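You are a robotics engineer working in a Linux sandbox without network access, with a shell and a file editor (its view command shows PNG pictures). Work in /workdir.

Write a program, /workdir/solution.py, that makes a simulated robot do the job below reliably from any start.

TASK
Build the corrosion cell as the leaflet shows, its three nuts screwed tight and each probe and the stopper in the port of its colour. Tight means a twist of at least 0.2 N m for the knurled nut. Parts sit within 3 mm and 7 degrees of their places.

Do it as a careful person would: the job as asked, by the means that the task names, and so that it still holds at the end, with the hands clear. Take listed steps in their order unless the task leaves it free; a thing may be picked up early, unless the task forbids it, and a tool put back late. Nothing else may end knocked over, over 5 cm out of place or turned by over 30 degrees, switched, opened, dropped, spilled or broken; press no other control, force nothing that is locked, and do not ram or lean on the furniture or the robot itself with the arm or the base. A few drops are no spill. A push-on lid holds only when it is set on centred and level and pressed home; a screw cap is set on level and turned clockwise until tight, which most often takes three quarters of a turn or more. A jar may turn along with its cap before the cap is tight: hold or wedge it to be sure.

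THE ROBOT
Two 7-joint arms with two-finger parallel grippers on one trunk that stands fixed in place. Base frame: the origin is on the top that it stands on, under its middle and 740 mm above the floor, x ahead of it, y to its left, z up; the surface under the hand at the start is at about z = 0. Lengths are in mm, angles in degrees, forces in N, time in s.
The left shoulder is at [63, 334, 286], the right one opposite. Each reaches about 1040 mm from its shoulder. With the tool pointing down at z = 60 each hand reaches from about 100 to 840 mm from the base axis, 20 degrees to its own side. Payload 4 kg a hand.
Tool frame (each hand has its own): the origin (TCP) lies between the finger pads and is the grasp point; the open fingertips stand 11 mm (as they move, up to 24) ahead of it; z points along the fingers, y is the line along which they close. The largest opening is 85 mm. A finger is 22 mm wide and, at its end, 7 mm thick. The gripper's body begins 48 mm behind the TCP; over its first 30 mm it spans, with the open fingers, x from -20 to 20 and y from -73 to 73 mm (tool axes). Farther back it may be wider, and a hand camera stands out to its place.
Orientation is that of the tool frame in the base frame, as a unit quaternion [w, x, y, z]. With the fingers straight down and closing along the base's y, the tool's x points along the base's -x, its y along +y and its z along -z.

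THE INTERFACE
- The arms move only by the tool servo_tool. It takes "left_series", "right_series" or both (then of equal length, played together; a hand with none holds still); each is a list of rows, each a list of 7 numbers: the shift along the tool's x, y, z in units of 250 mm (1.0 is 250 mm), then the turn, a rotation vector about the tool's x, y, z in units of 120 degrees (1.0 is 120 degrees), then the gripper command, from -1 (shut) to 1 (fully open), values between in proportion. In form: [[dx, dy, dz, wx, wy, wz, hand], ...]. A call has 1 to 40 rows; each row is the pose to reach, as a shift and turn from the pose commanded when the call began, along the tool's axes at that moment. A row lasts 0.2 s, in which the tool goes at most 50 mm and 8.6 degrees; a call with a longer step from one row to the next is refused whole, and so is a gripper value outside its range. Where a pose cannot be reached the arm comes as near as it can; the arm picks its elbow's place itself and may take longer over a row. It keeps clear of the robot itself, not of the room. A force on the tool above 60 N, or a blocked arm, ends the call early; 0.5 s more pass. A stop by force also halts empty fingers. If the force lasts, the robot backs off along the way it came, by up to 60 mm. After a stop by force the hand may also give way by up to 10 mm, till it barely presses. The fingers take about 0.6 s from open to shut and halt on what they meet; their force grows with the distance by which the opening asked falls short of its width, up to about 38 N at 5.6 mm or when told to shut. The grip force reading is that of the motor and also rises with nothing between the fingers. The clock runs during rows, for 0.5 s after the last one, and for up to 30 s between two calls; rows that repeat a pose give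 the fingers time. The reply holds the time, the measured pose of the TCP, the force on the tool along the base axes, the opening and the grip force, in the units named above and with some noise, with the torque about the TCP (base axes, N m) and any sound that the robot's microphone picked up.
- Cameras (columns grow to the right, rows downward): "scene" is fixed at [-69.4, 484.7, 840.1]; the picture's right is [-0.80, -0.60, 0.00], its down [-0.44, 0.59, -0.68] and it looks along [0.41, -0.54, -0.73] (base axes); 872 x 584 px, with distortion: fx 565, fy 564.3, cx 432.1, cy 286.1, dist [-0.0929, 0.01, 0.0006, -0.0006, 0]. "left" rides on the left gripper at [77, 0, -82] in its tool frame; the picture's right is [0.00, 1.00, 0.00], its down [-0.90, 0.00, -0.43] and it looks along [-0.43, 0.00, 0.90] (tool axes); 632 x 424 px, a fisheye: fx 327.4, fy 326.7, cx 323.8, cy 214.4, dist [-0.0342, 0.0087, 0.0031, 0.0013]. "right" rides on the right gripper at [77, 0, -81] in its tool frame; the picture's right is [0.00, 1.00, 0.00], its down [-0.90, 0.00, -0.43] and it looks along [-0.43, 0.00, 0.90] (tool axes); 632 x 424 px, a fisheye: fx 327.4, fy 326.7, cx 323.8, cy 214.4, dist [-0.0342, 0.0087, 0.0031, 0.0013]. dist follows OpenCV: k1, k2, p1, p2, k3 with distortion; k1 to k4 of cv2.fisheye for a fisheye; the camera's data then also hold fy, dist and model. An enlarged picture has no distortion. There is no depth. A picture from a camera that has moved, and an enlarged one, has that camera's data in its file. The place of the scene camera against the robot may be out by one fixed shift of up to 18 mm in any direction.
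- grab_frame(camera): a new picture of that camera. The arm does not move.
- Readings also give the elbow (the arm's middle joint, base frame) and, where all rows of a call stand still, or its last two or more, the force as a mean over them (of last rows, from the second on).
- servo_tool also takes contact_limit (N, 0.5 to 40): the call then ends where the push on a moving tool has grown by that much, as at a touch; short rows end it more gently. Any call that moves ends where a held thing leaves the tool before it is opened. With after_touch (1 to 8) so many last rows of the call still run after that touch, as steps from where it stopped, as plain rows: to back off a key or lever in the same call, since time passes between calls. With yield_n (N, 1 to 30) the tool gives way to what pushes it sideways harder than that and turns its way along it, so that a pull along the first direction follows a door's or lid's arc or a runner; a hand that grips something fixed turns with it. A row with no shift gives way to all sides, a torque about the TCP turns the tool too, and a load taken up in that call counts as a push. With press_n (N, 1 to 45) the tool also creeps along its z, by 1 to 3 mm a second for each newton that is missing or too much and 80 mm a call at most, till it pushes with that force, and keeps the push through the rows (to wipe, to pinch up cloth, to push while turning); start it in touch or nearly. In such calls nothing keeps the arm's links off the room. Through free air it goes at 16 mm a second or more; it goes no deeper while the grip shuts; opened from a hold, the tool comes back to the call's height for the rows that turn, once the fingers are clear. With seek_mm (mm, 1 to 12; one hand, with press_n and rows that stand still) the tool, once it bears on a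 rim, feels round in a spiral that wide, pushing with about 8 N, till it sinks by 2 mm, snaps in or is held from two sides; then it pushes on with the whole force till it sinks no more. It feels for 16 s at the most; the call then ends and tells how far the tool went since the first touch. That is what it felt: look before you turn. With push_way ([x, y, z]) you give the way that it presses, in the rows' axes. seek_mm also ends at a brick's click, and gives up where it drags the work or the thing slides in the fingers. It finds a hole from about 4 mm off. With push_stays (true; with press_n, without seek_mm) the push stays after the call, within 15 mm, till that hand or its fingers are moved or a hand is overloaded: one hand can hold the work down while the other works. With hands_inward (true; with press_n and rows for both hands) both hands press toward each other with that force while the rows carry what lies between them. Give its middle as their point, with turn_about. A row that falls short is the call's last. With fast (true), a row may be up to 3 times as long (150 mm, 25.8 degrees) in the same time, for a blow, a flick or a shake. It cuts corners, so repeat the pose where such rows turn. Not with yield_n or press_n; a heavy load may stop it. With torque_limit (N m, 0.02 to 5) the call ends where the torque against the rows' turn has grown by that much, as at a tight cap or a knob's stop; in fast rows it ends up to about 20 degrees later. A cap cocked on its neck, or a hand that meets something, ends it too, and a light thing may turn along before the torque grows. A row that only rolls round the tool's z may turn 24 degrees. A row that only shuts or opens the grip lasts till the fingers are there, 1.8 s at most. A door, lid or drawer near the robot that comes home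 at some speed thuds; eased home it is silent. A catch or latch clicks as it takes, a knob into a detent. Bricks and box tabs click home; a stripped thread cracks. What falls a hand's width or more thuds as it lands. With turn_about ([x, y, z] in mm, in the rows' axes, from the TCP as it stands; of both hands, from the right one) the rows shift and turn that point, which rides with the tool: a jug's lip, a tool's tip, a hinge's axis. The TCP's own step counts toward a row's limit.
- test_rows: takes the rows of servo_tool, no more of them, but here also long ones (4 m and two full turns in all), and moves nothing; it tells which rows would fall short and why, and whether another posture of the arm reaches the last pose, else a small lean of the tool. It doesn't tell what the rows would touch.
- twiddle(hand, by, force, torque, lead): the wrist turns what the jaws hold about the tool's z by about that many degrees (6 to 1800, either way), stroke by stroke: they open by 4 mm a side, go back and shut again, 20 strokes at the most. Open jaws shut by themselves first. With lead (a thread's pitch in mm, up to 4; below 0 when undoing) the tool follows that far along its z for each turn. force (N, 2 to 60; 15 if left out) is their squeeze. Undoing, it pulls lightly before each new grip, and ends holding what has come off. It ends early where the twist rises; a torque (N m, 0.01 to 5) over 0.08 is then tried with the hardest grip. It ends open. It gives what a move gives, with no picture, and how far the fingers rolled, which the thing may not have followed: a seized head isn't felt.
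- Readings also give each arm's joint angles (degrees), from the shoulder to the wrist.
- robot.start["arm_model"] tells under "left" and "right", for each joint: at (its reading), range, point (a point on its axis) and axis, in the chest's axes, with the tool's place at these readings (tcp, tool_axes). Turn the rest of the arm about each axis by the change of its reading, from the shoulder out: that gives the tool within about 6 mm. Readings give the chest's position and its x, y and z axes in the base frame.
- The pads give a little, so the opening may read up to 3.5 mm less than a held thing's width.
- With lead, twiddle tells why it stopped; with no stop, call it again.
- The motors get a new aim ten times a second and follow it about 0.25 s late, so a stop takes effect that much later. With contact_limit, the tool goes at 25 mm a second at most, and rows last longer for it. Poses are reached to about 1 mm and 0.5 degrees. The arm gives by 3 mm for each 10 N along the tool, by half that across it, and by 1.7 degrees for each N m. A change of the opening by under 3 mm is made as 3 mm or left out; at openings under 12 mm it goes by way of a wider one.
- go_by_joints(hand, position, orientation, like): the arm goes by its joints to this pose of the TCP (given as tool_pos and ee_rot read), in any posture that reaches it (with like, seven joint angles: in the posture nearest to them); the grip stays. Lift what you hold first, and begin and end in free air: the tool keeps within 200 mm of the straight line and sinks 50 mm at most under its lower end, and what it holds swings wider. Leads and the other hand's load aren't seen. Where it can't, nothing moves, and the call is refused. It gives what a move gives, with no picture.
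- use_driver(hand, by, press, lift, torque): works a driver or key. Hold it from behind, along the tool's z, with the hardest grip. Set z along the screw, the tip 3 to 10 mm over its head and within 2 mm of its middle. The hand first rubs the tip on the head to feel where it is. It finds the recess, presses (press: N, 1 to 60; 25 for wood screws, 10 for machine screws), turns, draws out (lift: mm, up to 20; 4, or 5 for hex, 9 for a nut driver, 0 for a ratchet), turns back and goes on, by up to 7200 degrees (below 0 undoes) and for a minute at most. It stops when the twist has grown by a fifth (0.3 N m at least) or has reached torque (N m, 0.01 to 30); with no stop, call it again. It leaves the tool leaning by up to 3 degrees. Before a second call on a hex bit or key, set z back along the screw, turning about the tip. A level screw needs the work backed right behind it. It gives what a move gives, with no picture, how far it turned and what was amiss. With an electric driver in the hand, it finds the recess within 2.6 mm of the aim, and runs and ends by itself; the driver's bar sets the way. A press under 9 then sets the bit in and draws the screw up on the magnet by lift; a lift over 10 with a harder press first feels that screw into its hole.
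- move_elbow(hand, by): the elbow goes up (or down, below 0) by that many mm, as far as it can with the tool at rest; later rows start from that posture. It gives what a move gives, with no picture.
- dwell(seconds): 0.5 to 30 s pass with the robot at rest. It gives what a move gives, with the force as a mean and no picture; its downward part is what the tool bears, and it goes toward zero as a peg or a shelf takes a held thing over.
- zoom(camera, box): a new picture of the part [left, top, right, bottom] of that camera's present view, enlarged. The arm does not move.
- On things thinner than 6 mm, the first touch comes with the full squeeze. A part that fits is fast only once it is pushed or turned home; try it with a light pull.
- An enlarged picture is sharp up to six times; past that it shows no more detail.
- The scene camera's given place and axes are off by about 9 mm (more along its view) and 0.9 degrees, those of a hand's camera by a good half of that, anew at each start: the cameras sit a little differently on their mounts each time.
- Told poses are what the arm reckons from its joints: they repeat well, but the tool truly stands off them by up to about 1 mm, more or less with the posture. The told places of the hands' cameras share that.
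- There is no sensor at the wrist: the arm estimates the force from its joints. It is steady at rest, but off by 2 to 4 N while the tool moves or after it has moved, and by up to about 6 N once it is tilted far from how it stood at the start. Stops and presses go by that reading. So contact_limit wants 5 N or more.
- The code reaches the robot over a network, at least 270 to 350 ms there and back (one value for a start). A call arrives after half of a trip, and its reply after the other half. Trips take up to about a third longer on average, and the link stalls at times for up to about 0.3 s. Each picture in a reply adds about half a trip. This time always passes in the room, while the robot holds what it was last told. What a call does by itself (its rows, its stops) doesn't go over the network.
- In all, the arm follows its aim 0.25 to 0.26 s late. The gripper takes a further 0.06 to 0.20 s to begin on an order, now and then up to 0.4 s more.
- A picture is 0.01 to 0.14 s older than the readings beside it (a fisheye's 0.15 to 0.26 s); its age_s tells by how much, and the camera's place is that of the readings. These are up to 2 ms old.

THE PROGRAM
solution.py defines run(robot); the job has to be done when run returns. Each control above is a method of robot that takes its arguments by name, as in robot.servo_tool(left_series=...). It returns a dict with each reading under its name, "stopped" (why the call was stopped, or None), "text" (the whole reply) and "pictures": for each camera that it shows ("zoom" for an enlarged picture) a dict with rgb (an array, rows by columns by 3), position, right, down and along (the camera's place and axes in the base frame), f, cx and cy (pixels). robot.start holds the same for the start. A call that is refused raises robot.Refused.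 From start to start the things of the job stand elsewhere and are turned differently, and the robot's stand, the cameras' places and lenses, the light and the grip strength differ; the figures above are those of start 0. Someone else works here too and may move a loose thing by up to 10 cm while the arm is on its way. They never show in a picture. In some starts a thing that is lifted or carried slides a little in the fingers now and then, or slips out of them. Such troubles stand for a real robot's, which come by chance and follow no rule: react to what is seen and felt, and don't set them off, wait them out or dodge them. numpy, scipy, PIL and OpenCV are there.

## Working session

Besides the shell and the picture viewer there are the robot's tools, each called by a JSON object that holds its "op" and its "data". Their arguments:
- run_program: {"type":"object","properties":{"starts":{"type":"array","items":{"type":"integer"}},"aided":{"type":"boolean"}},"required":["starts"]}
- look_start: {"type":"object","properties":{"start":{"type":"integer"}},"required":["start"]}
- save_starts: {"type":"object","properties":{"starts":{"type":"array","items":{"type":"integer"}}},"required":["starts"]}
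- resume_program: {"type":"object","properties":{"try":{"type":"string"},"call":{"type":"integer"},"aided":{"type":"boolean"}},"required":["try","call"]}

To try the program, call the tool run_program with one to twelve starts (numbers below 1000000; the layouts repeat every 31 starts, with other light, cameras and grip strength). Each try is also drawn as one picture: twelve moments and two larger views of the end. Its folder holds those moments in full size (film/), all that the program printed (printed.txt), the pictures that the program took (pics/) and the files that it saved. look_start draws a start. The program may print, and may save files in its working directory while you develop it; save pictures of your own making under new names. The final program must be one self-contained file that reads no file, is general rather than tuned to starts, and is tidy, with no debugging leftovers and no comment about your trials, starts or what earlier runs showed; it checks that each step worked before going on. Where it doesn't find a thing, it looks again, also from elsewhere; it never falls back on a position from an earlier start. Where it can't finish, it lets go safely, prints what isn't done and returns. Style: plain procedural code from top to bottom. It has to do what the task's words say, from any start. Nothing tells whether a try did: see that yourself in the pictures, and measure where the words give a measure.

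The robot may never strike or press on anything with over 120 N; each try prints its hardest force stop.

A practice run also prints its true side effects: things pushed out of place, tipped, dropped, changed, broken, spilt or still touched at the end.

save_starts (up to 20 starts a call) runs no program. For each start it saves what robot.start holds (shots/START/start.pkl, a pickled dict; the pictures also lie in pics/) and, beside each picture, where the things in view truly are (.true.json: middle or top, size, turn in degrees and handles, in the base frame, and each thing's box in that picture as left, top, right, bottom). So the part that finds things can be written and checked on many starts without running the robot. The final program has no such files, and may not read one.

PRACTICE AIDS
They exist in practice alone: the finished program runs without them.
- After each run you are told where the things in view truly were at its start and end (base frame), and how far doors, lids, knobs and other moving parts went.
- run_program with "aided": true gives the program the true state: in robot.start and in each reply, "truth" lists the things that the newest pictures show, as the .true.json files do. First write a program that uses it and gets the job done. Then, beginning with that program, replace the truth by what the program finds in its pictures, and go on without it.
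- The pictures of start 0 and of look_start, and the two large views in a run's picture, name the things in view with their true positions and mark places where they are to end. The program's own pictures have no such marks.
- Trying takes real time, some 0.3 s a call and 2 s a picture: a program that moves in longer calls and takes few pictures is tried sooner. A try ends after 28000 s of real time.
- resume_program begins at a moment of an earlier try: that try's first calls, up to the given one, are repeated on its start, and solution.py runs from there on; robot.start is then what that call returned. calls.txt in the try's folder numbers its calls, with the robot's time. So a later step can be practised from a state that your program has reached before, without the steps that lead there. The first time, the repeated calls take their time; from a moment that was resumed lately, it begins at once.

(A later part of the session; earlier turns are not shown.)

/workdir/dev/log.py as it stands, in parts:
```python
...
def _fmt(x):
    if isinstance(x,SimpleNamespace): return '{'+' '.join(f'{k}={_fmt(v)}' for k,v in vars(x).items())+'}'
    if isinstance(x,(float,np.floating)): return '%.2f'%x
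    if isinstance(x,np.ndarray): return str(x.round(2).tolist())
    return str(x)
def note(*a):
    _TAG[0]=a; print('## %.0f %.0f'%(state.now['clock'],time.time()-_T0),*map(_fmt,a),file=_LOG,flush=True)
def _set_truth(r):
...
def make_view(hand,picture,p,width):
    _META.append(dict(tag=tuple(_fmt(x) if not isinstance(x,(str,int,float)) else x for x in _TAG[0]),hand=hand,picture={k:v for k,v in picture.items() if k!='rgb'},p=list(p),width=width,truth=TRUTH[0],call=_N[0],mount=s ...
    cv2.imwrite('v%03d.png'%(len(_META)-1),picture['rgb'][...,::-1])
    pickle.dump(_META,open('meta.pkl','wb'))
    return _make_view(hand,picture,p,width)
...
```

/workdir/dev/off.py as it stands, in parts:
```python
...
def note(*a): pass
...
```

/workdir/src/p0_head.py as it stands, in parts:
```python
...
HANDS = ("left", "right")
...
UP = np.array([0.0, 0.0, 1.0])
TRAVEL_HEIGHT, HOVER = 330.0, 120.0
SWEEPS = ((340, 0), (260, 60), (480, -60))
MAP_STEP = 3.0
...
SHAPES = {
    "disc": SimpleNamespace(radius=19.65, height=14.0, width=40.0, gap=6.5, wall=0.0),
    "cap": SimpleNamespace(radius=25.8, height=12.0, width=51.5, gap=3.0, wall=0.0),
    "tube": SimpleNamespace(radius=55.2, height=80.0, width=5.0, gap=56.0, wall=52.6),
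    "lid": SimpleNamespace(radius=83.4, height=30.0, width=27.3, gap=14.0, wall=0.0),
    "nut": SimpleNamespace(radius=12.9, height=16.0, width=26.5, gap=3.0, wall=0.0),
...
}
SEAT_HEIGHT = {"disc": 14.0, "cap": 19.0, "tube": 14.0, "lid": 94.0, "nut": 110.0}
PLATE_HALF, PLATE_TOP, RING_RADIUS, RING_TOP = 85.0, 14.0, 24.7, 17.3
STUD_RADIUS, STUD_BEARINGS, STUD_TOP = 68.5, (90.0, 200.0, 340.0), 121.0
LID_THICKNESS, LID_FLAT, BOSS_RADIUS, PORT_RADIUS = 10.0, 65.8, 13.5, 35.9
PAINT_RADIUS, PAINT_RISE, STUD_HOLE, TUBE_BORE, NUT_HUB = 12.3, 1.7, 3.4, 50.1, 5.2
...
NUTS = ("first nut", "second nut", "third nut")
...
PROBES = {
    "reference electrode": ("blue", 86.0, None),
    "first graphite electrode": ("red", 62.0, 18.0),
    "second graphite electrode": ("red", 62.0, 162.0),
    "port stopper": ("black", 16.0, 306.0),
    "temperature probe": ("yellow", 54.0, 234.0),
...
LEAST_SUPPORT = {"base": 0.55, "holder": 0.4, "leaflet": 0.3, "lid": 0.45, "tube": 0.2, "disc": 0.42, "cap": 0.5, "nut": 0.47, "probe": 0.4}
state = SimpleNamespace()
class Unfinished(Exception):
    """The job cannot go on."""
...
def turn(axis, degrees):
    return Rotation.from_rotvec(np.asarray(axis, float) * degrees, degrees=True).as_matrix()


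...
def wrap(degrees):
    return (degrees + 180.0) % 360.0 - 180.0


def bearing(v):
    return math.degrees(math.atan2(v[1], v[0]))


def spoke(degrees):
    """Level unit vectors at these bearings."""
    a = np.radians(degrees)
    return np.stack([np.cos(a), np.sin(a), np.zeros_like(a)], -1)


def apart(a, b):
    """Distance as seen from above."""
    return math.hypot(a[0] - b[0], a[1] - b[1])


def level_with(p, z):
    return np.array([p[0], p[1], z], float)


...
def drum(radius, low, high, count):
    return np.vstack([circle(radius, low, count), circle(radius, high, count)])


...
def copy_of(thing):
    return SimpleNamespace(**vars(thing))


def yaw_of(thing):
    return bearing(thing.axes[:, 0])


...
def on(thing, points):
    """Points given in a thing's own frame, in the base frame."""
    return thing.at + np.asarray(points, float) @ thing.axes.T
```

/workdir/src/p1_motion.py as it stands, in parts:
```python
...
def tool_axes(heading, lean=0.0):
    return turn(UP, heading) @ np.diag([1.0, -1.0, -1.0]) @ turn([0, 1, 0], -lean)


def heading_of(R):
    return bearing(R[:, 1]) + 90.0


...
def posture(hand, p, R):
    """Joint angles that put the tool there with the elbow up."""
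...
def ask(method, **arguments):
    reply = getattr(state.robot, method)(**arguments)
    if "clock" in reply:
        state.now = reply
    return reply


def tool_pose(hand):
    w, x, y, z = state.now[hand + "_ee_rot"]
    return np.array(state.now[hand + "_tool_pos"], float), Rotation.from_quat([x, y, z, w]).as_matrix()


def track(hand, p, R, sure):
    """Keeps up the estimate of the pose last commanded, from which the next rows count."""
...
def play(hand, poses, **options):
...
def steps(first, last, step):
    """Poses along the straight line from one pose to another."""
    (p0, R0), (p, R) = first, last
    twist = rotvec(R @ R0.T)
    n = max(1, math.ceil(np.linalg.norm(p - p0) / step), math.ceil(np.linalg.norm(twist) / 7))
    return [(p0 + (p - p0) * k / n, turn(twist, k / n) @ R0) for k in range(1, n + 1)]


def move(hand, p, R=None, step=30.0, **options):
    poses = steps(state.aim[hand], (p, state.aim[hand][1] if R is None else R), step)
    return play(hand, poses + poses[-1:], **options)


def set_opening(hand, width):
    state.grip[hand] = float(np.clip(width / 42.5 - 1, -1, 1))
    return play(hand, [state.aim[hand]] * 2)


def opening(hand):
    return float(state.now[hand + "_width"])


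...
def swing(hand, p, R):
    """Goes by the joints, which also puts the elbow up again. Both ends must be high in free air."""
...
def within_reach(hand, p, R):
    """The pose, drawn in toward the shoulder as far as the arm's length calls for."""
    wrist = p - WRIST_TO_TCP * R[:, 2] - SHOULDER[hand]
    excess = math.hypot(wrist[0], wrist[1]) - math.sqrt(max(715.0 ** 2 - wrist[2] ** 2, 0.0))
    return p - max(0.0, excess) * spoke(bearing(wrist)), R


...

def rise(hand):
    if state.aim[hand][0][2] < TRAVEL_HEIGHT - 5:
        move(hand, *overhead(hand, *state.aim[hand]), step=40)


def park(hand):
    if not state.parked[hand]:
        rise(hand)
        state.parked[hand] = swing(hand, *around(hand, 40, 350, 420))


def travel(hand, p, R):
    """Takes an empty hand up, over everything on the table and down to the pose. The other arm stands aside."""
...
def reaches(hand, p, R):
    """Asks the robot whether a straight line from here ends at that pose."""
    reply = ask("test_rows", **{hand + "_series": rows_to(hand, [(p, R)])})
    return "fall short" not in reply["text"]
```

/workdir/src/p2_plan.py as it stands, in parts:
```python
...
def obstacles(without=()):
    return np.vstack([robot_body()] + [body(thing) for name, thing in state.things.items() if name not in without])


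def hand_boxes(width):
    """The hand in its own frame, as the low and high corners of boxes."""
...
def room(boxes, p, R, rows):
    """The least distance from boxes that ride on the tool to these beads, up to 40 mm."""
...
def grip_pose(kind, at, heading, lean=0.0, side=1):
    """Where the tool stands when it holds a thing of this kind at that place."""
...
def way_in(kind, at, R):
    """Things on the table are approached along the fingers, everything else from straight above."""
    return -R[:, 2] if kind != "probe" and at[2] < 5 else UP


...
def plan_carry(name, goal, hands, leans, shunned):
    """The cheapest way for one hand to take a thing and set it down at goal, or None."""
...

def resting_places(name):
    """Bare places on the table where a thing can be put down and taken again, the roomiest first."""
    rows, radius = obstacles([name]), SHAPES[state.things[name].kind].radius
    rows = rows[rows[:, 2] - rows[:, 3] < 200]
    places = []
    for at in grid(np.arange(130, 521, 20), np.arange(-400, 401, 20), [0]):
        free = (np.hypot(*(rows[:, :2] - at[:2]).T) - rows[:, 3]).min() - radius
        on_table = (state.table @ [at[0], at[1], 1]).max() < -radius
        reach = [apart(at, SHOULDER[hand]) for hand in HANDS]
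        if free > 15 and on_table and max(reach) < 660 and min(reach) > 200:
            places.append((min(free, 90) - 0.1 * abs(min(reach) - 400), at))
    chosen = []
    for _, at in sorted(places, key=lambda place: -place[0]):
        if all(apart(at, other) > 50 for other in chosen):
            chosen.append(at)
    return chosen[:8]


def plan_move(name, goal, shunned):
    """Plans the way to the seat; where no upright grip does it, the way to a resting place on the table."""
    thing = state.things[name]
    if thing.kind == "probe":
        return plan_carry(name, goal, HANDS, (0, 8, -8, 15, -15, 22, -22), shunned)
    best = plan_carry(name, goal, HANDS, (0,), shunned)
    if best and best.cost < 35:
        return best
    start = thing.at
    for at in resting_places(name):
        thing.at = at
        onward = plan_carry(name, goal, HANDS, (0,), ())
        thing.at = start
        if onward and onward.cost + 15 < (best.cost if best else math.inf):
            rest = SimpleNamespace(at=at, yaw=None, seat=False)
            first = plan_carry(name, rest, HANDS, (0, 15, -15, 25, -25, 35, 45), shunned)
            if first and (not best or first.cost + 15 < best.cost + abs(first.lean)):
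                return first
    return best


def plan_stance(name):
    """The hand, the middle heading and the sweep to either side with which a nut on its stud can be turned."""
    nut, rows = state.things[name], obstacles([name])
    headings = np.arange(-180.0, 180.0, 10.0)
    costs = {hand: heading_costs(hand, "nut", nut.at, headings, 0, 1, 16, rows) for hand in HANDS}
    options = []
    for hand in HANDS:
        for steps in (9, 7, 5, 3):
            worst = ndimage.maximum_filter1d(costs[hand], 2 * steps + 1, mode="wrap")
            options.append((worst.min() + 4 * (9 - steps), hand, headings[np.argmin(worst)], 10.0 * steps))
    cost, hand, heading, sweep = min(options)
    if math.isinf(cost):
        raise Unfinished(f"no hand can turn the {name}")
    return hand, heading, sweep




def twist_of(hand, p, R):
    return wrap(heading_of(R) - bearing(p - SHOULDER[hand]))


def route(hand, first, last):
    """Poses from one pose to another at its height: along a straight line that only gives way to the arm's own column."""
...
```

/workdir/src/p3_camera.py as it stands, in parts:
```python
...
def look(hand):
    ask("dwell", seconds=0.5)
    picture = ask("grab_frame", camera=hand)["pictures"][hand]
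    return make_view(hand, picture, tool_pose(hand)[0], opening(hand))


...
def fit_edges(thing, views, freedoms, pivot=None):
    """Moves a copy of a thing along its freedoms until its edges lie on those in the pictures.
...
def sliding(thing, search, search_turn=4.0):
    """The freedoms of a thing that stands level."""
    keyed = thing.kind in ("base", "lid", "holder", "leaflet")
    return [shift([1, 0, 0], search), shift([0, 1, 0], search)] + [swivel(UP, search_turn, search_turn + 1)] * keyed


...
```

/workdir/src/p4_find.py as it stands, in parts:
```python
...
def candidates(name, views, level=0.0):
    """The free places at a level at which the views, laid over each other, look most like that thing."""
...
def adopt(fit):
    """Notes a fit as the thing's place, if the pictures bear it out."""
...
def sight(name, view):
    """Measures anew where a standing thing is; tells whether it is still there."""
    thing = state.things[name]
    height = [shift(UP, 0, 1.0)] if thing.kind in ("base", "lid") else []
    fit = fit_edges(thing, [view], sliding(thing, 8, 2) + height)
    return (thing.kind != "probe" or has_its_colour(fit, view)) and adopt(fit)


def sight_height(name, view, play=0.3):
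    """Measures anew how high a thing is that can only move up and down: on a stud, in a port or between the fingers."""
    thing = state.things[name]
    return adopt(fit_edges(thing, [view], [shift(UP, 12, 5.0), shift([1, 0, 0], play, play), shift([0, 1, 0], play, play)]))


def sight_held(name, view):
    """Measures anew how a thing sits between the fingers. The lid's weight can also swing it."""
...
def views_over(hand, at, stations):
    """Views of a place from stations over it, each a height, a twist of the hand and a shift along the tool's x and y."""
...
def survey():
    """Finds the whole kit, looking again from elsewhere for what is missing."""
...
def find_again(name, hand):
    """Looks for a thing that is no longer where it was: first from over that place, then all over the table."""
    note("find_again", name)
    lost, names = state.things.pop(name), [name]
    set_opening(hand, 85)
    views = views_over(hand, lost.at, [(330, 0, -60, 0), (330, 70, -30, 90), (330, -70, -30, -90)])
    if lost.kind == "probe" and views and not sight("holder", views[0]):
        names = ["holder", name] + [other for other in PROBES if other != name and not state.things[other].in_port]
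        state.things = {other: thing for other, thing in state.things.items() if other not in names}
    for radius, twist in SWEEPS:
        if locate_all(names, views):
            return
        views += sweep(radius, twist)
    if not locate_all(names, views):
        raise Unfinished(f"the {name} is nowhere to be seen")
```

View /workdir/pics/m.png

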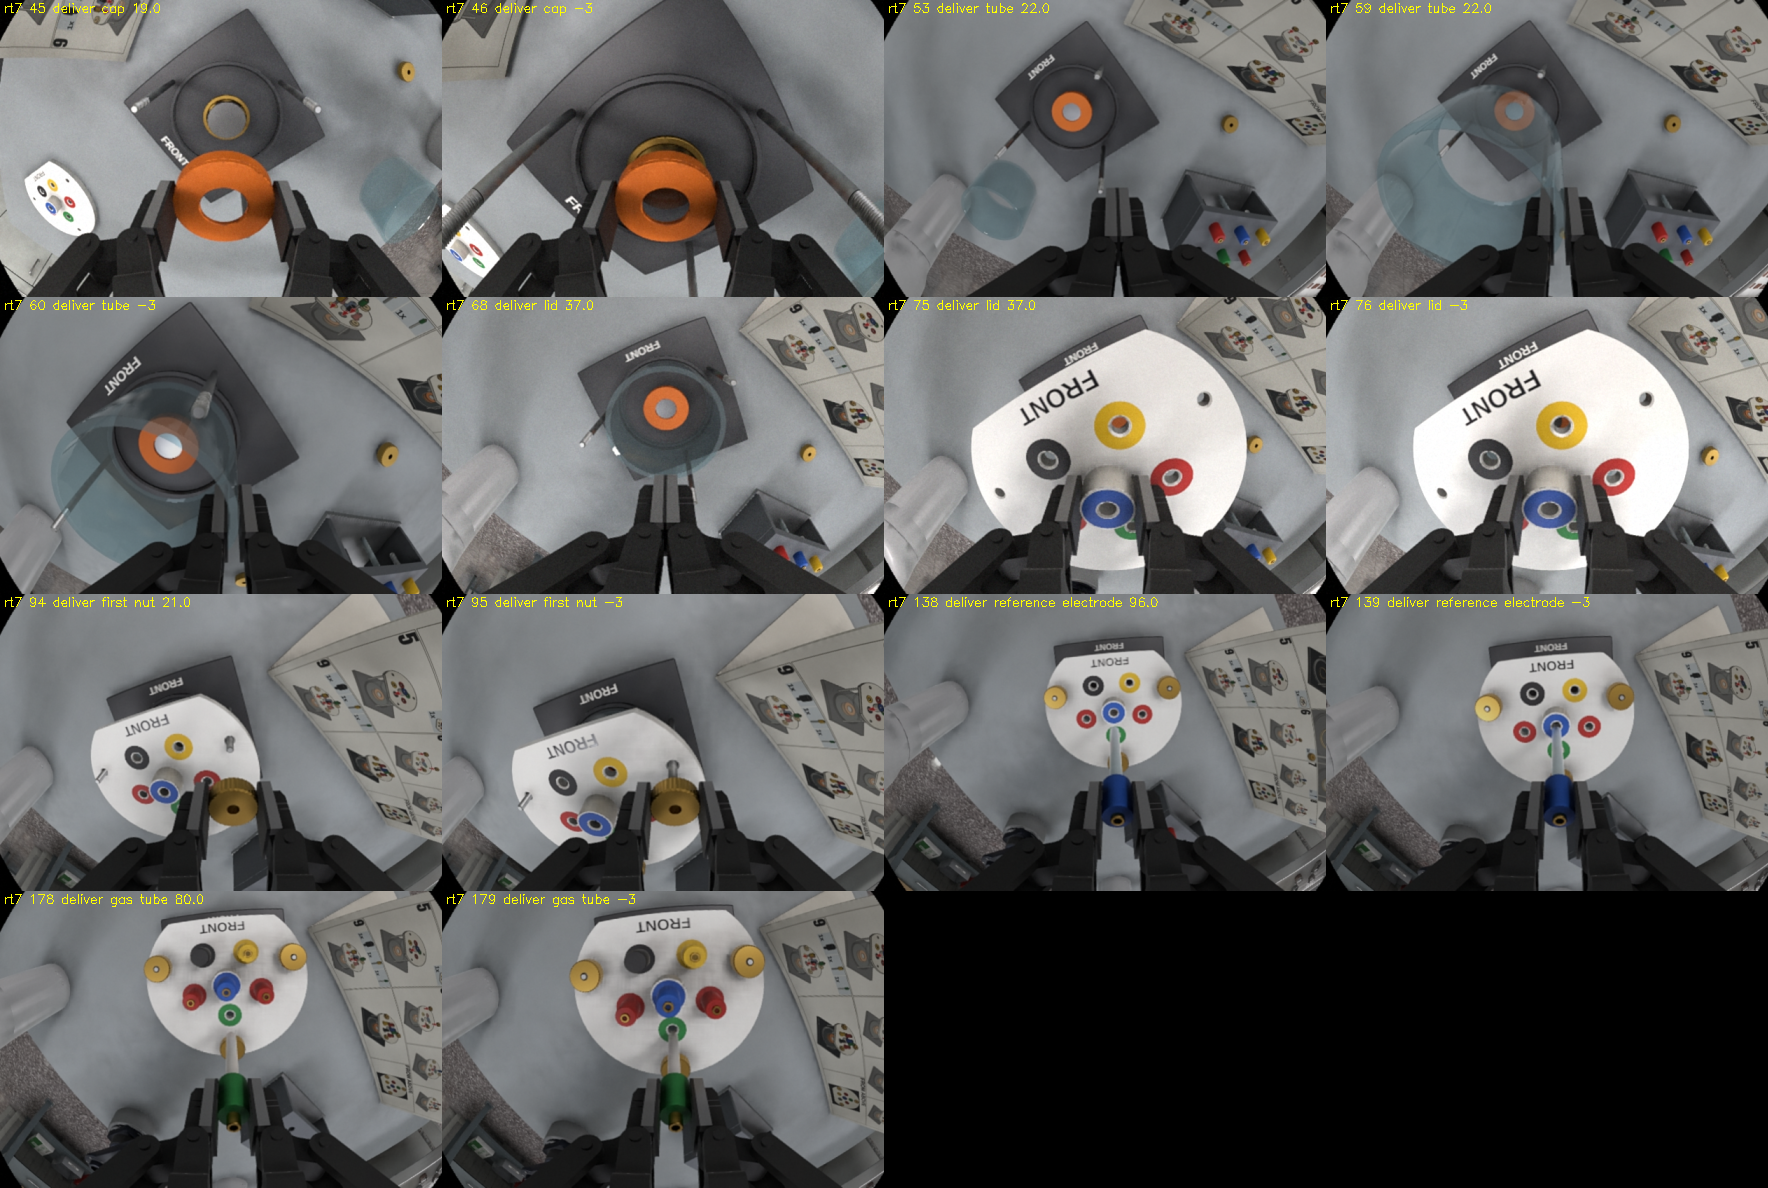

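```bash
cd /workdir && cat > src/p5_task.py <<'EOF'
# ---------------------------------------------------------------- taking, carrying and setting down

def seat_of(name):
    """Where a part belongs, going by the newest sight of the base or the lid. entry: how far it goes in."""
    base, lid, kind = state.things["base"], state.things["lid"], state.things[name].kind
    if kind == "probe":
        port = PROBES[name][2]
        at = on(lid, SHAPES["lid"].height * UP if port is None else PORT_RADIUS * spoke(port) + LID_THICKNESS * UP)
    elif kind == "nut":
        at = on(lid, STUD_RADIUS * spoke(state.studs[name]) + (SEAT_HEIGHT[kind] - SEAT_HEIGHT["lid"]) * UP)
    else:
        at = on(base, SEAT_HEIGHT[kind] * UP)
    entry = PROBES[name][1] if kind == "probe" else ENTRY[kind]
    return SimpleNamespace(at=at, yaw=yaw_of(base) if kind == "lid" else None, entry=entry, seat=True)


def is_seated(name):
    thing, seat = state.things[name], seat_of(name)
    return np.linalg.norm(thing.at - seat.at) < 2.5 and (seat.yaw is None or abs(wrap(yaw_of(thing) - seat.yaw)) < 3)


def holds(hand, kind):
    return -3.6 < opening(hand) - SHAPES[kind].width < 2.5 and state.now[hand + "_grasp_force"] > 10


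def hold_on(thing, hand):
    """A thing's place and axes in the tool's frame."""
    p, R = tool_pose(hand)
    return SimpleNamespace(at=R.T @ (thing.at - p), axes=R.T @ thing.axes)


def follow(name, hand):
    """Notes a held thing where the tool now has it."""
    thing, (p, R) = state.things[name], tool_pose(hand)
    thing.at, thing.axes = p + R @ state.hold.at, R @ state.hold.axes


def let_go(hand, way):
    set_opening(hand, opening(hand) + 13)
    p, R = state.aim[hand]
    play(hand, steps((p, R), (p + 25 * way, R), 8) + steps((p + 25 * way, R), (p + 110 * way, R), 30))


def take(name, plan):
    """Looks at a thing from above and from close by, grips it and lifts it. Tells whether it did."""
    thing, hand = state.things[name], plan.hand
    planned = copy_of(thing)
    p, R = grip_pose(thing.kind, thing.at, plan.take, plan.lean, plan.side)
    way = way_in(thing.kind, thing.at, R)
    set_opening(hand, SHAPES[thing.kind].width + 20)
    if not travel(hand, p + HOVER * way, R) or not reaches(hand, p, R):
        return False
    for stand_off in (45, 0):
        note("take", name, stand_off)
        seen = sight(name, look(hand))
        as_planned = seen and apart(thing.at, planned.at) < 6 and abs(wrap(yaw_of(thing) - yaw_of(planned))) < 10
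        aim = grip_pose(thing.kind, thing.at, plan.take, plan.lean, plan.side)[0] + stand_off * way
        if not as_planned or move(hand, aim, R, contact_limit=12)["stopped"]:
            move(hand, p + HOVER * way, R, step=15)
            if not seen:
                find_again(name, hand)
            return False
    set_opening(hand, 0)
    if not holds(hand, thing.kind):
        set_opening(hand, max(opening(hand), SHAPES[thing.kind].width) + 13)
        move(hand, p + HOVER * way, R, step=15)
        return False
    note("gripped", name)
    state.hold, thing.in_port = hold_on(thing, hand), False
    state.hold.at[1] = -plan.side * SHAPES[thing.kind].wall
    move(hand, aim + 110 * way, R, step=15)
    return True


def pose_for(plan):
    """The tool's pose that has the held thing level at the plan's goal."""
    R = tool_axes(plan.leave, plan.lean)
    R = turn(np.cross(R @ state.hold.axes[:, 2], UP), math.degrees(1)) @ R
    if plan.goal.yaw is not None:
        R = turn(UP, plan.goal.yaw - bearing(R @ state.hold.axes[:, 0])) @ R
    return plan.goal.at - R @ state.hold.at, R


def carry(name, plan):
    """Takes a held thing to a place over its goal, no higher than the things on the way call for."""
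    thing, hand = state.things[name], plan.hand
    shape, rod = SHAPES[thing.kind], PROBES[name][1] if name in PROBES else 0.0
    load = state.hold.at + drum(shape.radius, -rod, shape.height, 16) @ state.hold.axes.T
    boxes, rows = np.vstack([hand_boxes(shape.width), [[load.min(0), load.max(0)]]]), obstacles([name])
    (p0, R0), (p, R) = state.aim[hand], pose_for(plan)
    p = p + max(plan.goal.entry + 50, 110 - plan.goal.at[2]) * way_in(thing.kind, plan.goal.at, R)
    twist = twist_of(hand, p, R) - twist_of(hand, p0, R0)
    turned = turn(UP, twist) @ R0 if plan.lean == 0 and abs(twist) > 40 else R0
    ways = []
    for z in np.arange(max(p0[2], p[2]), 480, 15):
        first, last = within_reach(hand, level_with(p0, z), R0), (level_with(p, z), R)
        poses = [(first[0], turn(UP, a) @ R0) for a in np.linspace(0, twist, 8) if turned is not R0]
        least = min(room(boxes, *pose, rows) for pose in poses + route(hand, (first[0], turned), last))
        ways.append((z / 50 - min(least, 18), z, first, last))
        if least >= 18:
            break
    _, _, first, last = min(ways)
    note("carry", name, first[0][2], least, twist)
    if first[0][2] > p0[2] + 2 and move(hand, *first, step=25)["stopped"]:
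        return False
    if turned is not R0:
        swing(hand, first[0], turned)
    if not holds(hand, thing.kind) or play(hand, route(hand, state.aim[hand], last))["stopped"]:
        return False
    return not move(hand, p, R, step=25)["stopped"] and np.linalg.norm(tool_pose(hand)[0] - p) < 10


def sight_load(name, plan):
    """Measures anew how a thing sits in the grip and where its seat is. Tells whether it is still held."""
    hand, kind = plan.hand, state.things[name].kind
    view = look(hand)
    follow(name, hand)
    if not holds(hand, kind):
        return False
    if sight_held(name, view):
        state.hold = hold_on(state.things[name], hand)
    if plan.goal.seat and kind != "lid" and apart(state.things[name].at, plan.goal.at) < 20:
        sight_cell(view)
        plan.goal = seat_of(name)
    return True


def set_down(name, plan):
    """Lowers a held thing to its goal by sight and then by touch; where it catches, tries a little to the side."""
    thing, hand, entry = state.things[name], plan.hand, plan.goal.entry
    way = way_in(thing.kind, plan.goal.at, state.aim[hand][1])
    note("over", name)
    if not sight_load(name, plan):
        return False
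    for nudge in NUDGES:
        p, R = pose_for(plan)
        move(hand, p + (entry + 10) * way, R, step=6, contact_limit=12)
        note("enter", name, nudge)
        if not sight_load(name, plan):
            return False
        p, R = pose_for(plan)
        p = p + turn(UP, heading_of(R)) @ [*nudge, 0]
        above = (p + (entry + 8) * way, R)
        poses = steps(state.aim[hand], above, 3) + [above] + steps(above, (p - 3 * way, R), 3)
        play(hand, poses + poses[-1:], contact_limit=12 if thing.kind == "nut" else 8)
        follow(name, hand)
        note("touch", name, thing.at - plan.goal.at)
        if thing.at[2] > plan.goal.at[2] + 2:
            sight_load(name, plan)
        if not holds(hand, thing.kind) or thing.at[2] < plan.goal.at[2] + 2:
            return holds(hand, thing.kind)
        move(hand, state.aim[hand][0] + (plan.goal.at[2] + entry + 10 - thing.at[2]) * way, step=6)
    return False


def deliver(name, plan):
    """Carries a held thing to the plan's goal and leaves it there. Gives up, still holding it, where it does not go in."""
    thing, hand = state.things[name], plan.hand
    note("lifted", name)
    arrived = sight_load(name, plan) and carry(name, plan) and set_down(name, plan)
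    if holds(hand, thing.kind) and not arrived:
        return False
    follow(name, hand)
    if apart(thing.at, plan.goal.at) < 6:
        thing.at[2], thing.axes, thing.in_port = plan.goal.at[2], turn(UP, yaw_of(thing)), plan.goal.seat and name in PROBES
    if arrived:
        let_go(hand, way_in(thing.kind, thing.at, state.aim[hand][1]))
    note("after", name)
    if not (arrived and sight_left(name, look(hand))):
        find_again(name, hand)
    return True


def sight_left(name, view):
    """Checks on a thing that the hand has just left, and on the cell that it may stand in."""
    thing = state.things[name]
    if name != "lid" and apart(thing.at, state.things["base"].at) < PLATE_HALF:
        sight_cell(view)
    return sight_height(name, view) if thing.in_port else sight(name, view)


def study_base(plan):
    """The lid will hide the base, so the hand that is to bring it looks at the base first, from the same posture."""
    p, R = grip_pose("lid", plan.goal.at, plan.leave, plan.lean)
    set_opening(plan.hand, 85)
    if travel(plan.hand, p + 90 * UP, R):
        note("study", "base")
        sight_cell(look(plan.hand))


def fit_part(name):
    """Brings a part to its seat, by way of the table where no one grip does it, and tries again after a mishap."""
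    shunned = []
    for _ in range(10):
        plan = plan_move(name, seat_of(name), shunned)
        if not plan:
            raise Unfinished(f"no grip reaches the {name}")
        note("plan", name, plan)
        if name == "lid" and plan.goal.seat:
            study_base(plan)
            plan.goal = seat_of(name)
        origin = state.things[name].at.copy()
        if take(name, plan) and not deliver(name, plan):
            plan.leave, plan.goal = plan.take, resting_goal(name, origin)
            if not deliver(name, plan):
                raise Unfinished(f"the {name} goes neither to its seat nor back")
        if is_seated(name):
            return
        shunned = shunned + [plan] if apart(origin, state.things[name].at) < 6 else []
    raise Unfinished(f"the {name} does not go to its seat")


# ---------------------------------------------------------------- the nuts

def stroke(hand, back, forth):
    """Opens, rolls back, shuts on the nut and turns it clockwise, down its thread. Gives the twist felt at the end."""
    p, R = state.aim[hand]
    loose = (SHAPES["nut"].width + 10) / 42.5 - 1
    out, home = [np.linspace(0, angle, math.ceil(angle / 22.5) + 1).tolist() + [angle] for angle in (back, forth)]
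    rows = [[0, 0, 0, 0, 0, -angle / 120, loose] for angle in out]
    rows += [[0, 0, PITCH * angle / 360 / 250, 0, 0, (angle - back) / 120, -1] for angle in home]
    reply = ask("servo_tool", **{hand + "_series": rows})
    state.grip[hand] = -1.0
    track(hand, p + PITCH * forth / 360 * R[:, 2], R @ turn(UP, forth - back), sure=not reply["stopped"])
    return reply[hand + "_torque"][2]


def turn_nut(name, stance, angles):
    """Turns a nut on its stud by these strokes and measures its height afterward. Gives the twists felt."""
    nut, hand, felt = state.things[name], stance.hand, []
    p, R = grip_pose("nut", nut.at, stance.heading)
    set_opening(hand, SHAPES["nut"].width + 13)
    if not travel(hand, p + 60 * UP, R):
        raise Unfinished(f"the {hand} arm finds no way to the {name}")
    note("stand", name)
    sight_cell(view := look(hand))
    if not sight(name, view) or move(hand, *grip_pose("nut", nut.at, stance.heading), contact_limit=12)["stopped"]:
        raise Unfinished(f"the fingers do not get round the {name}")
    back = angles[0] / 2
    for angle, following in zip(angles, [*angles[1:], 0]):
        felt.append(stroke(hand, back, angle))
        back = following
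        p, R = state.aim[hand]
        state.aim[hand] = (p, R)
        if not holds(hand, "nut"):
            raise Unfinished(f"the {name} is no longer between the fingers")
    set_opening(hand, SHAPES["nut"].width + 13)
    move(hand, state.aim[hand][0] + 60 * UP, step=15)
    note("turned", name, np.array(felt))
    nut.at[2] = max(nut.at[2] - PITCH * sum(angles) / 360, state.things["lid"].at[2] + LID_THICKNESS)
    sight_height(name, look(hand))
    return felt
EOF
```

```text
(no output)
```

```bash
cd /workdir && python3 - <<'EOF'
s=open('src/p5_task.py').read()
s=s[:s.index('# ---------------------------------------------------------------- the nuts')]
s+='''# ---------------------------------------------------------------- the nuts

def stroke(hand, back, forth, sink):
    """Opens, rolls back, shuts on the nut and turns it clockwise. Gives the twist felt at the end."""
    p, R = state.aim[hand]
    loose = (SHAPES["nut"].width + 10) / 42.5 - 1
    out, home = [np.linspace(0, angle, math.ceil(angle / 22.5) + 1).tolist() + [angle] for angle in (back, forth)]
    rows = [[0, 0, 0, 0, 0, -angle / 120, loose] for angle in out]
    rows += [[0, 0, sink * angle / forth / 250, 0, 0, (angle - back) / 120, -1] for angle in home]
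    reply = ask("servo_tool", **{hand + "_series": rows})
    state.grip[hand] = -1.0
    track(hand, p + sink * R[:, 2], R @ turn(UP, forth - back), sure=not reply["stopped"])
    return reply[hand + "_torque"][2]


def turn_nut(name, stance, degrees):
    """Turns a nut on its stud, stroke by stroke, and measures its height afterward. Gives the twists felt."""
    nut, hand, felt = state.things[name], stance.hand, []
    p, R = grip_pose("nut", nut.at, stance.heading)
    set_opening(hand, SHAPES["nut"].width + 13)
    if not travel(hand, p + 60 * UP, R):
        raise Unfinished(f"the {hand} arm finds no way to the {name}")
    note("stand", name)
    view = look(hand)
    sight_cell(view)
    if not sight(name, view) or move(hand, *grip_pose("nut", nut.at, stance.heading), contact_limit=12)["stopped"]:
        raise Unfinished(f"the fingers do not get round the {name}")
    count = max(1, round(degrees / (2 * stance.sweep)))
    sink = min(PITCH * degrees / 360, max(0.0, thread_left(name)))
    for k in range(count):
        felt.append(stroke(hand, stance.sweep * (2 if k else 1), 2 * stance.sweep, sink / count))
        if not holds(hand, "nut"):
            raise Unfinished(f"the {name} is no longer between the fingers")
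    set_opening(hand, SHAPES["nut"].width + 13)
    move(hand, state.aim[hand][0] + 60 * UP, step=15)
    nut.at = nut.at - sink * UP
    note("turned", name, np.array(felt))
    view = look(hand)
    sight_cell(view)
    sight_height(name, view)
    return felt


def thread_left(name):
    """How far a nut stands above the lid."""
    return state.things[name].at[2] - state.things["lid"].at[2] - LID_THICKNESS


def handiest_nut(stud):
    """Of the nuts that are not on a stud yet, the one that is easiest to bring to this one."""
    options = []
    for name in [name for name in NUTS if name not in state.studs]:
        state.studs[name] = stud
        plan = plan_move(name, seat_of(name), ())
        del state.studs[name]
        options.append((plan.cost + 30 * (not plan.goal.seat) if plan else math.inf, name))
    return min(options)[1]


def fit_nuts():
    """Runs all three nuts down to just short of the lid, so that it is not pulled askew, then tightens them in turn.

    The pads slip on a nut only at more than the twist asked for. So a nut is tight once the strokes meet
    clearly more twist than they did while it ran freely.
    """
    stances, free = {}, {}
    for stud in STUD_BEARINGS:
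        name = handiest_nut(stud)
        state.studs[name] = stud
        fit_part(name)
        stances[name] = plan_stance(name)
        free[name] = np.mean(turn_nut(name, stances[name], 360 * (thread_left(name) - 0.5) / PITCH))
    for name in state.studs:
        turn_nut(name, stances[name], 360 * (max(thread_left(name), 0.5) / PITCH + 0.5))
    loose = list(state.studs)
    for _ in range(4):
        gains = {name: np.mean(turn_nut(name, stances[name], 720)) - free[name] for name in loose}
        note("gains", gains, [thread_left(name) for name in loose])
        loose = [name for name in loose if gains[name] < 0.12 or thread_left(name) > 2]
        if not loose:
            return
    raise Unfinished("not tight: " + ", ".join(loose))


# ---------------------------------------------------------------- the job

def begin(robot):
    state.robot, state.now = robot, robot.start
    state.aim = {hand: tool_pose(hand) for hand in HANDS}
    state.trust, state.grip = dict.fromkeys(HANDS, 1), dict.fromkeys(HANDS, 1.0)
    state.parked, state.calibrated = dict.fromkeys(HANDS, False), dict.fromkeys(HANDS, False)
    state.mounts = {hand: np.zeros(6) for hand in HANDS}
    state.things, state.studs, state.table_tone, state.begun = {}, {}, {}, False


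def clear_hands():
    """Sets down by touch whatever a hand still holds, and takes both hands away."""
    for hand in HANDS:
        if state.grip[hand] == -1 and opening(hand) > 1.5:
            move(hand, level_with(state.aim[hand][0], 20), step=5, contact_limit=8)
            let_go(hand, UP)
    for hand in HANDS:
        park(hand)


def run(robot):
    begin(robot)
    to_do = ["disc", "cap", "tube", "lid", "nuts", *PROBES]
    try:
        survey()
        while to_do:
            if to_do[0] == "nuts":
                fit_nuts()
            else:
                fit_part(to_do[0])
            del to_do[0]
    except (Unfinished, robot.Refused) as trouble:
        print(f"Stopped: {trouble}. Not done: {', '.join(to_do)}.")
    clear_hands()
'''
open('src/p5_task.py','w').write(s)

s=open('src/p0_head.py').read()
s=s.replace('''SEAT_HEIGHT = {"disc": 14.0, "cap": 19.0, "tube": 14.0, "lid": 94.0, "nut": 110.0}
''','''SEAT_HEIGHT = {"disc": 14.0, "cap": 19.0, "tube": 14.0, "lid": 94.0, "nut": 110.0}
ENTRY = {"disc": 4.0, "cap": 9.0, "tube": 12.0, "lid": 27.0, "nut": 11.0}
PITCH = 1.0
''').replace('''SWEEPS = (''','''NUDGES = ((0, 0), (0, 0), (1.5, 0), (-1.5, 0), (0, 1.5), (0, -1.5), (3, 0), (-3, 0))
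SWEEPS = (''')
open('src/p0_head.py','w').write(s)

s=open('src/p2_plan.py').read()
s=s.replace('''            rest = SimpleNamespace(at=at, yaw=None, seat=False)
            first = plan_carry(name, rest, HANDS,''','''            first = plan_carry(name, resting_goal(name, at), HANDS,''')
s=s.replace('''def resting_places(name):''','''def resting_goal(name, at):
    return SimpleNamespace(at=at, yaw=None, entry=PROBES[name][1] if name in PROBES else 0.0, seat=False)


def resting_places(name):''')
s=s.replace('''    return hand, heading, sweep




''','''    return SimpleNamespace(hand=hand, heading=heading, sweep=sweep)


''').replace('for steps in (9, 7, 5, 3):','for tens in (9, 7, 5, 3):').replace('2 * steps + 1','2 * tens + 1').replace('(9 - steps), hand, headings[np.argmin(worst)], 10.0 * steps','(9 - tens), hand, headings[np.argmin(worst)], 10.0 * tens')
open('src/p2_plan.py','w').write(s)

s=open('src/p4_find.py').read()
s=s.replace('''def sight_height(''','''def sight_cell(view):
    """Measures anew the lid, once it is on, or else the base. The parts that are in the cell go with it."""
    base, lid = state.things["base"], state.things["lid"]
    name = "lid" if apart(lid.at, base.at) < 5 and abs(lid.at[2] - SEAT_HEIGHT["lid"]) < 4 else "base"
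    before = copy_of(state.things[name])
    parts = [thing for thing in state.things.values() if thing.name != name and thing.name != state.held
             and apart(thing.at, before.at) < PLATE_HALF]
    if not sight(name, view) and name == "base":
        found = [fit_edges(guess, [view], sliding(guess, 10, 5)) for guess in candidates_for(name, parts, view)]
        if not any(adopt(fit) for fit in found):
            return
    after = state.things[name]
    for part in parts:
        swivelled = after.axes @ before.axes.T
        part.at, part.axes = level_with(after.at + swivelled @ (part.at - before.at), part.at[2]), swivelled @ part.axes


def candidates_for(name, parts, view):
    known = state.things
    state.things = {other: thing for other, thing in known.items() if other != name and not any(thing is part for part in parts)}
    found = candidates(name, [view])
    state.things = known
    return found


def sight_height(''')
s=s.replace('''    lost, names = state.things.pop(name), [name]
    set_opening(hand, 85)
    views = views_over(hand, lost.at, [(330, 0, -60, 0), (330, 70, -30, 90), (330, -70, -30, -90)])
''','''    rise(hand)
    set_opening(hand, 85)
    lost, names = state.things.pop(name), [name]
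    views = views_over(hand, lost.at, [(330, 0, -60, 0), (330, 70, -30, 90), (330, -70, -30, -90)])
    fit = fit_edges(lost, views, sliding(lost, 4))
    note("still there", name, fit.at, fit.support)
    if fit.support > LEAST_SUPPORT[fit.kind] + 0.1:
        state.things[name] = fit
        return
''')
open('src/p4_find.py','w').write(s)
EOF
grep -n "state.held" src/*.py
```

```text
src/p4_find.py:151:    parts = [thing for thing in state.things.values() if thing.name != name and thing.name != state.held
```

```bash
cd /workdir && python3 - <<'EOF'
s=open('src/p4_find.py').read()
a=s.index('def sight_cell(view):'); b=s.index('def sight_height(')
s=s[:a]+'''def move_cell(before):
    """Takes all that is in the cell along with the one part whose place has just been measured anew."""
    after = state.things[before.name]
    swivelled = after.axes @ before.axes.T
    for part in [state.things[name] for name in state.cell if name != before.name]:
        part.at, part.axes = after.at + swivelled @ (part.at - before.at), swivelled @ part.axes


def sight_cell(view):
    """Measures anew where the cell is, by its lid or else by its base."""
    before = copy_of(state.things["lid" if "lid" in state.cell else "base"])
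    seen = sight(before.name, view)
    move_cell(before)
    return seen


'''+s[b:]
open('src/p4_find.py','w').write(s)

s=open('src/p5_task.py').read()
s=s.replace('''    """Measures anew how a thing sits in the grip and where its seat is. Tells whether it is still held."""''','''    """Measures anew how a thing sits in the grip and where its seat is. Tells whether both are still there."""''')
s=s.replace('''        sight_cell(view)
        plan.goal = seat_of(name)
    return True
''','''        if not sight_cell(view) and "lid" not in state.cell:
            return False
        plan.goal = seat_of(name)
    return True
''')
a=s.index('def study_base(plan):'); b=s.index('def fit_part(name):')
s=s[:a]+'''def study_base(hand, heading):
    """Looks at the base from close above, and for it if it is not there."""
    p, R = grip_pose("lid", seat_of("lid").at, heading)
    set_opening(hand, 85)
    note("study", "base")
    if travel(hand, p + 90 * UP, R) and not sight_cell(look(hand)):
        before, parts = state.things["base"], {name: state.things.pop(name) for name in state.cell[1:]}
        find_again("base", hand)
        state.things.update(parts)
        move_cell(before)


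'''+s[b:]
s=s.replace('''            study_base(plan)
''','''            study_base(plan.hand, plan.leave)  # The lid will hide it.
''')
s=s.replace('''            plan.leave, plan.goal = plan.take, resting_goal(name, origin)
            if not deliver(name, plan):
                raise Unfinished(f"the {name} goes neither to its seat nor back")
        if is_seated(name):
            return
''','''            back = SimpleNamespace(**{**vars(plan), "leave": plan.take, "goal": resting_goal(name, origin)})
            if not deliver(name, back):
                raise Unfinished(f"the {name} goes neither to its seat nor back")
            if "lid" not in state.cell:
                study_base(plan.hand, plan.leave)
        if is_seated(name):
            state.cell.append(name)
            return
''')
s=s.replace('''    state.things, state.studs, state.table_tone, state.begun = {}, {}, {}, False
''','''    state.things, state.cell, state.studs, state.table_tone, state.begun = {}, ["base"], {}, {}, False
''')
open('src/p5_task.py','w').write(s)

s=open('dev/log.py').read()
s=s.replace("(t.kind,t.at.copy(),t.yaw)","(t.kind,t.at.copy(),t.axes.copy(),{'in_port':t.in_port})")
s=s.replace('''    if isinstance(x,np.ndarray)''','''    if isinstance(x,dict): return ' '.join(f'{k}={_fmt(v)}' for k,v in x.items())
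    if isinstance(x,list): return '['+' '.join(map(_fmt,x))+']'
    if isinstance(x,np.ndarray)''')
s=s.replace('''    _TAG[0]=a; print(''','''    if a[0] not in('fit','candidate','mount','carry','plan'): _TAG[0]=a
    print(''')
s=s.replace('''    cv2.imwrite('v%03d.png\'''','''    print('   view',len(_META)-1,file=_LOG,flush=True)
    cv2.imwrite('v%03d.png\'''')
open('dev/log.py','w').write(s)
EOF
cat > build.sh <<'EOF'
#!/bin/bash
# build.sh dev | final
cd /workdir
python3 - "$1" <<'PY'
import sys,re
parts=[open('src/'+f).read().strip('\n') for f in ('p0_head.py','p1_motion.py','p2_plan.py','p3_camera.py','p4_find.py','p5_task.py')]
s='\n\n\n'.join(parts)+'\n'
if sys.argv[1]=='final': s=''.join(l for l in s.splitlines(True) if not re.match(r'\s*(note|peek)\(',l))
else: s+=open('dev/log.py').read()
open('solution.py','w').write(s)
PY
python3 -c "import ast;ast.parse(open('/workdir/solution.py').read())"; python3 -m pyflakes solution.py 2>/dev/null | head; wc -l solution.py
EOF
chmod +x build.sh; ./build.sh dev; python3 -c "import pyflakes" ; sed -n '/^import pickle/,$p' solution.py | cut -c1-200
```

```text
1503 solution.py
import pickle, time, traceback
TRUTH=[None]; _LOG=open('log.txt','w'); _META=[]; _TAG=[('start',)]; _T0=time.time()
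def _fmt(x):
    if isinstance(x,SimpleNamespace): return '{'+' '.join(f'{k}={_fmt(v)}' for k,v in vars(x).items())+'}'
    if isinstance(x,(float,np.floating)): return '%.2f'%x
    if isinstance(x,dict): return ' '.join(f'{k}={_fmt(v)}' for k,v in x.items())
    if isinstance(x,list): return '['+' '.join(map(_fmt,x))+']'
    if isinstance(x,np.ndarray): return str(x.round(2).tolist())
    return str(x)
def note(*a):
    if a[0] not in('fit','candidate','mount','carry','plan'): _TAG[0]=a
    print('## %.0f %.0f'%(state.now['clock'],time.time()-_T0),*map(_fmt,a),file=_LOG,flush=True)
def _set_truth(r):
    t=r.get('truth')
    if t is not None: TRUTH[0]=t['things'] if isinstance(t,dict) else t
_ask=ask; _N=[0]
def ask(method,**k):
    h=k.get('hand') or k.get('camera') or ('left' if 'left_series' in k else 'right' if 'right_series' in k else None)
    opts={a:b for a,b in k.items() if a not in('left_series','right_series','hand','like','orientation')}
    try: r=_ask(method,**k)
    except state.robot.Refused as e:
        print('   REFUSED',method,h,_fmt(opts)[:200],str(e)[:300],file=_LOG,flush=True); raise
    _N[0]+=1
    extra=[l[:260] for l in r['text'].split('\n') if l and not l.startswith(('left_','right_','chest','clock','truth','left joints','right joints'))]
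    if method=='grab_frame':
        _set_truth(r)
        tag=_TAG[0]; nm=tag[1] if len(tag)>1 and isinstance(tag[1],str) else ''
        if TRUTH[0] and nm in state.things:
            th=state.things[nm]; key={'probe':nm.replace('first ','').replace('second ',''),'base':'cell base'}.get(th.kind,th.kind)
            c=[t for t in TRUTH[0] if t['name'].endswith(key) and (th.kind=='probe' or t['name']!='gas tube')]
            c.sort(key=lambda t:np.linalg.norm(np.array(t['centre'])-tool_pose(h)[0]))
            print('   truth',len(_META),[(t['centre'],t['yaw'],t['tilt'],t['foot_top_z']) for t in c[:1]],file=_LOG,flush=True)
    elif method=='test_rows':
        if 'every row' not in r['text']: print('  ',_N[0],'test_rows',r['text'][:400],file=_LOG,flush=True)
    elif method!='dwell' and h:
        print('  ',_N[0],method[:5],h[0],r[h+'_tool_pos'],'F',r[h+'_wrist_force'],'Tz',r[h+'_torque'][2],'w',r[h+'_width'],r[h+'_grasp_force'],'j',[round(v) for v in r[h+'_joint angles']],{a:b for a,b
    return r
_make_view=make_view
def make_view(hand,picture,p,width):
    _META.append(dict(tag=tuple(_fmt(x) if not isinstance(x,(str,int,float)) else x for x in _TAG[0]),hand=hand,picture={k:v for k,v in picture.items() if k!='rgb'},p=list(p),width=width,truth=TRUTH[0
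    print('   view',len(_META)-1,file=_LOG,flush=True)
    cv2.imwrite('v%03d.png'%(len(_META)-1),picture['rgb'][...,::-1])
    pickle.dump(_META,open('meta.pkl','wb'))
    return _make_view(hand,picture,p,width)
_run=run
def run(robot):
    _set_truth(robot.start)
    try: _run(robot)
    except Exception:
        traceback.print_exc(file=_LOG); _LOG.flush(); print('CRASH')
    note('end')Traceback (most recent call last):
  File "<string>", line 1, in <module>
    import pyflakes
ModuleNotFoundError: No module named 'pyflakes'
```

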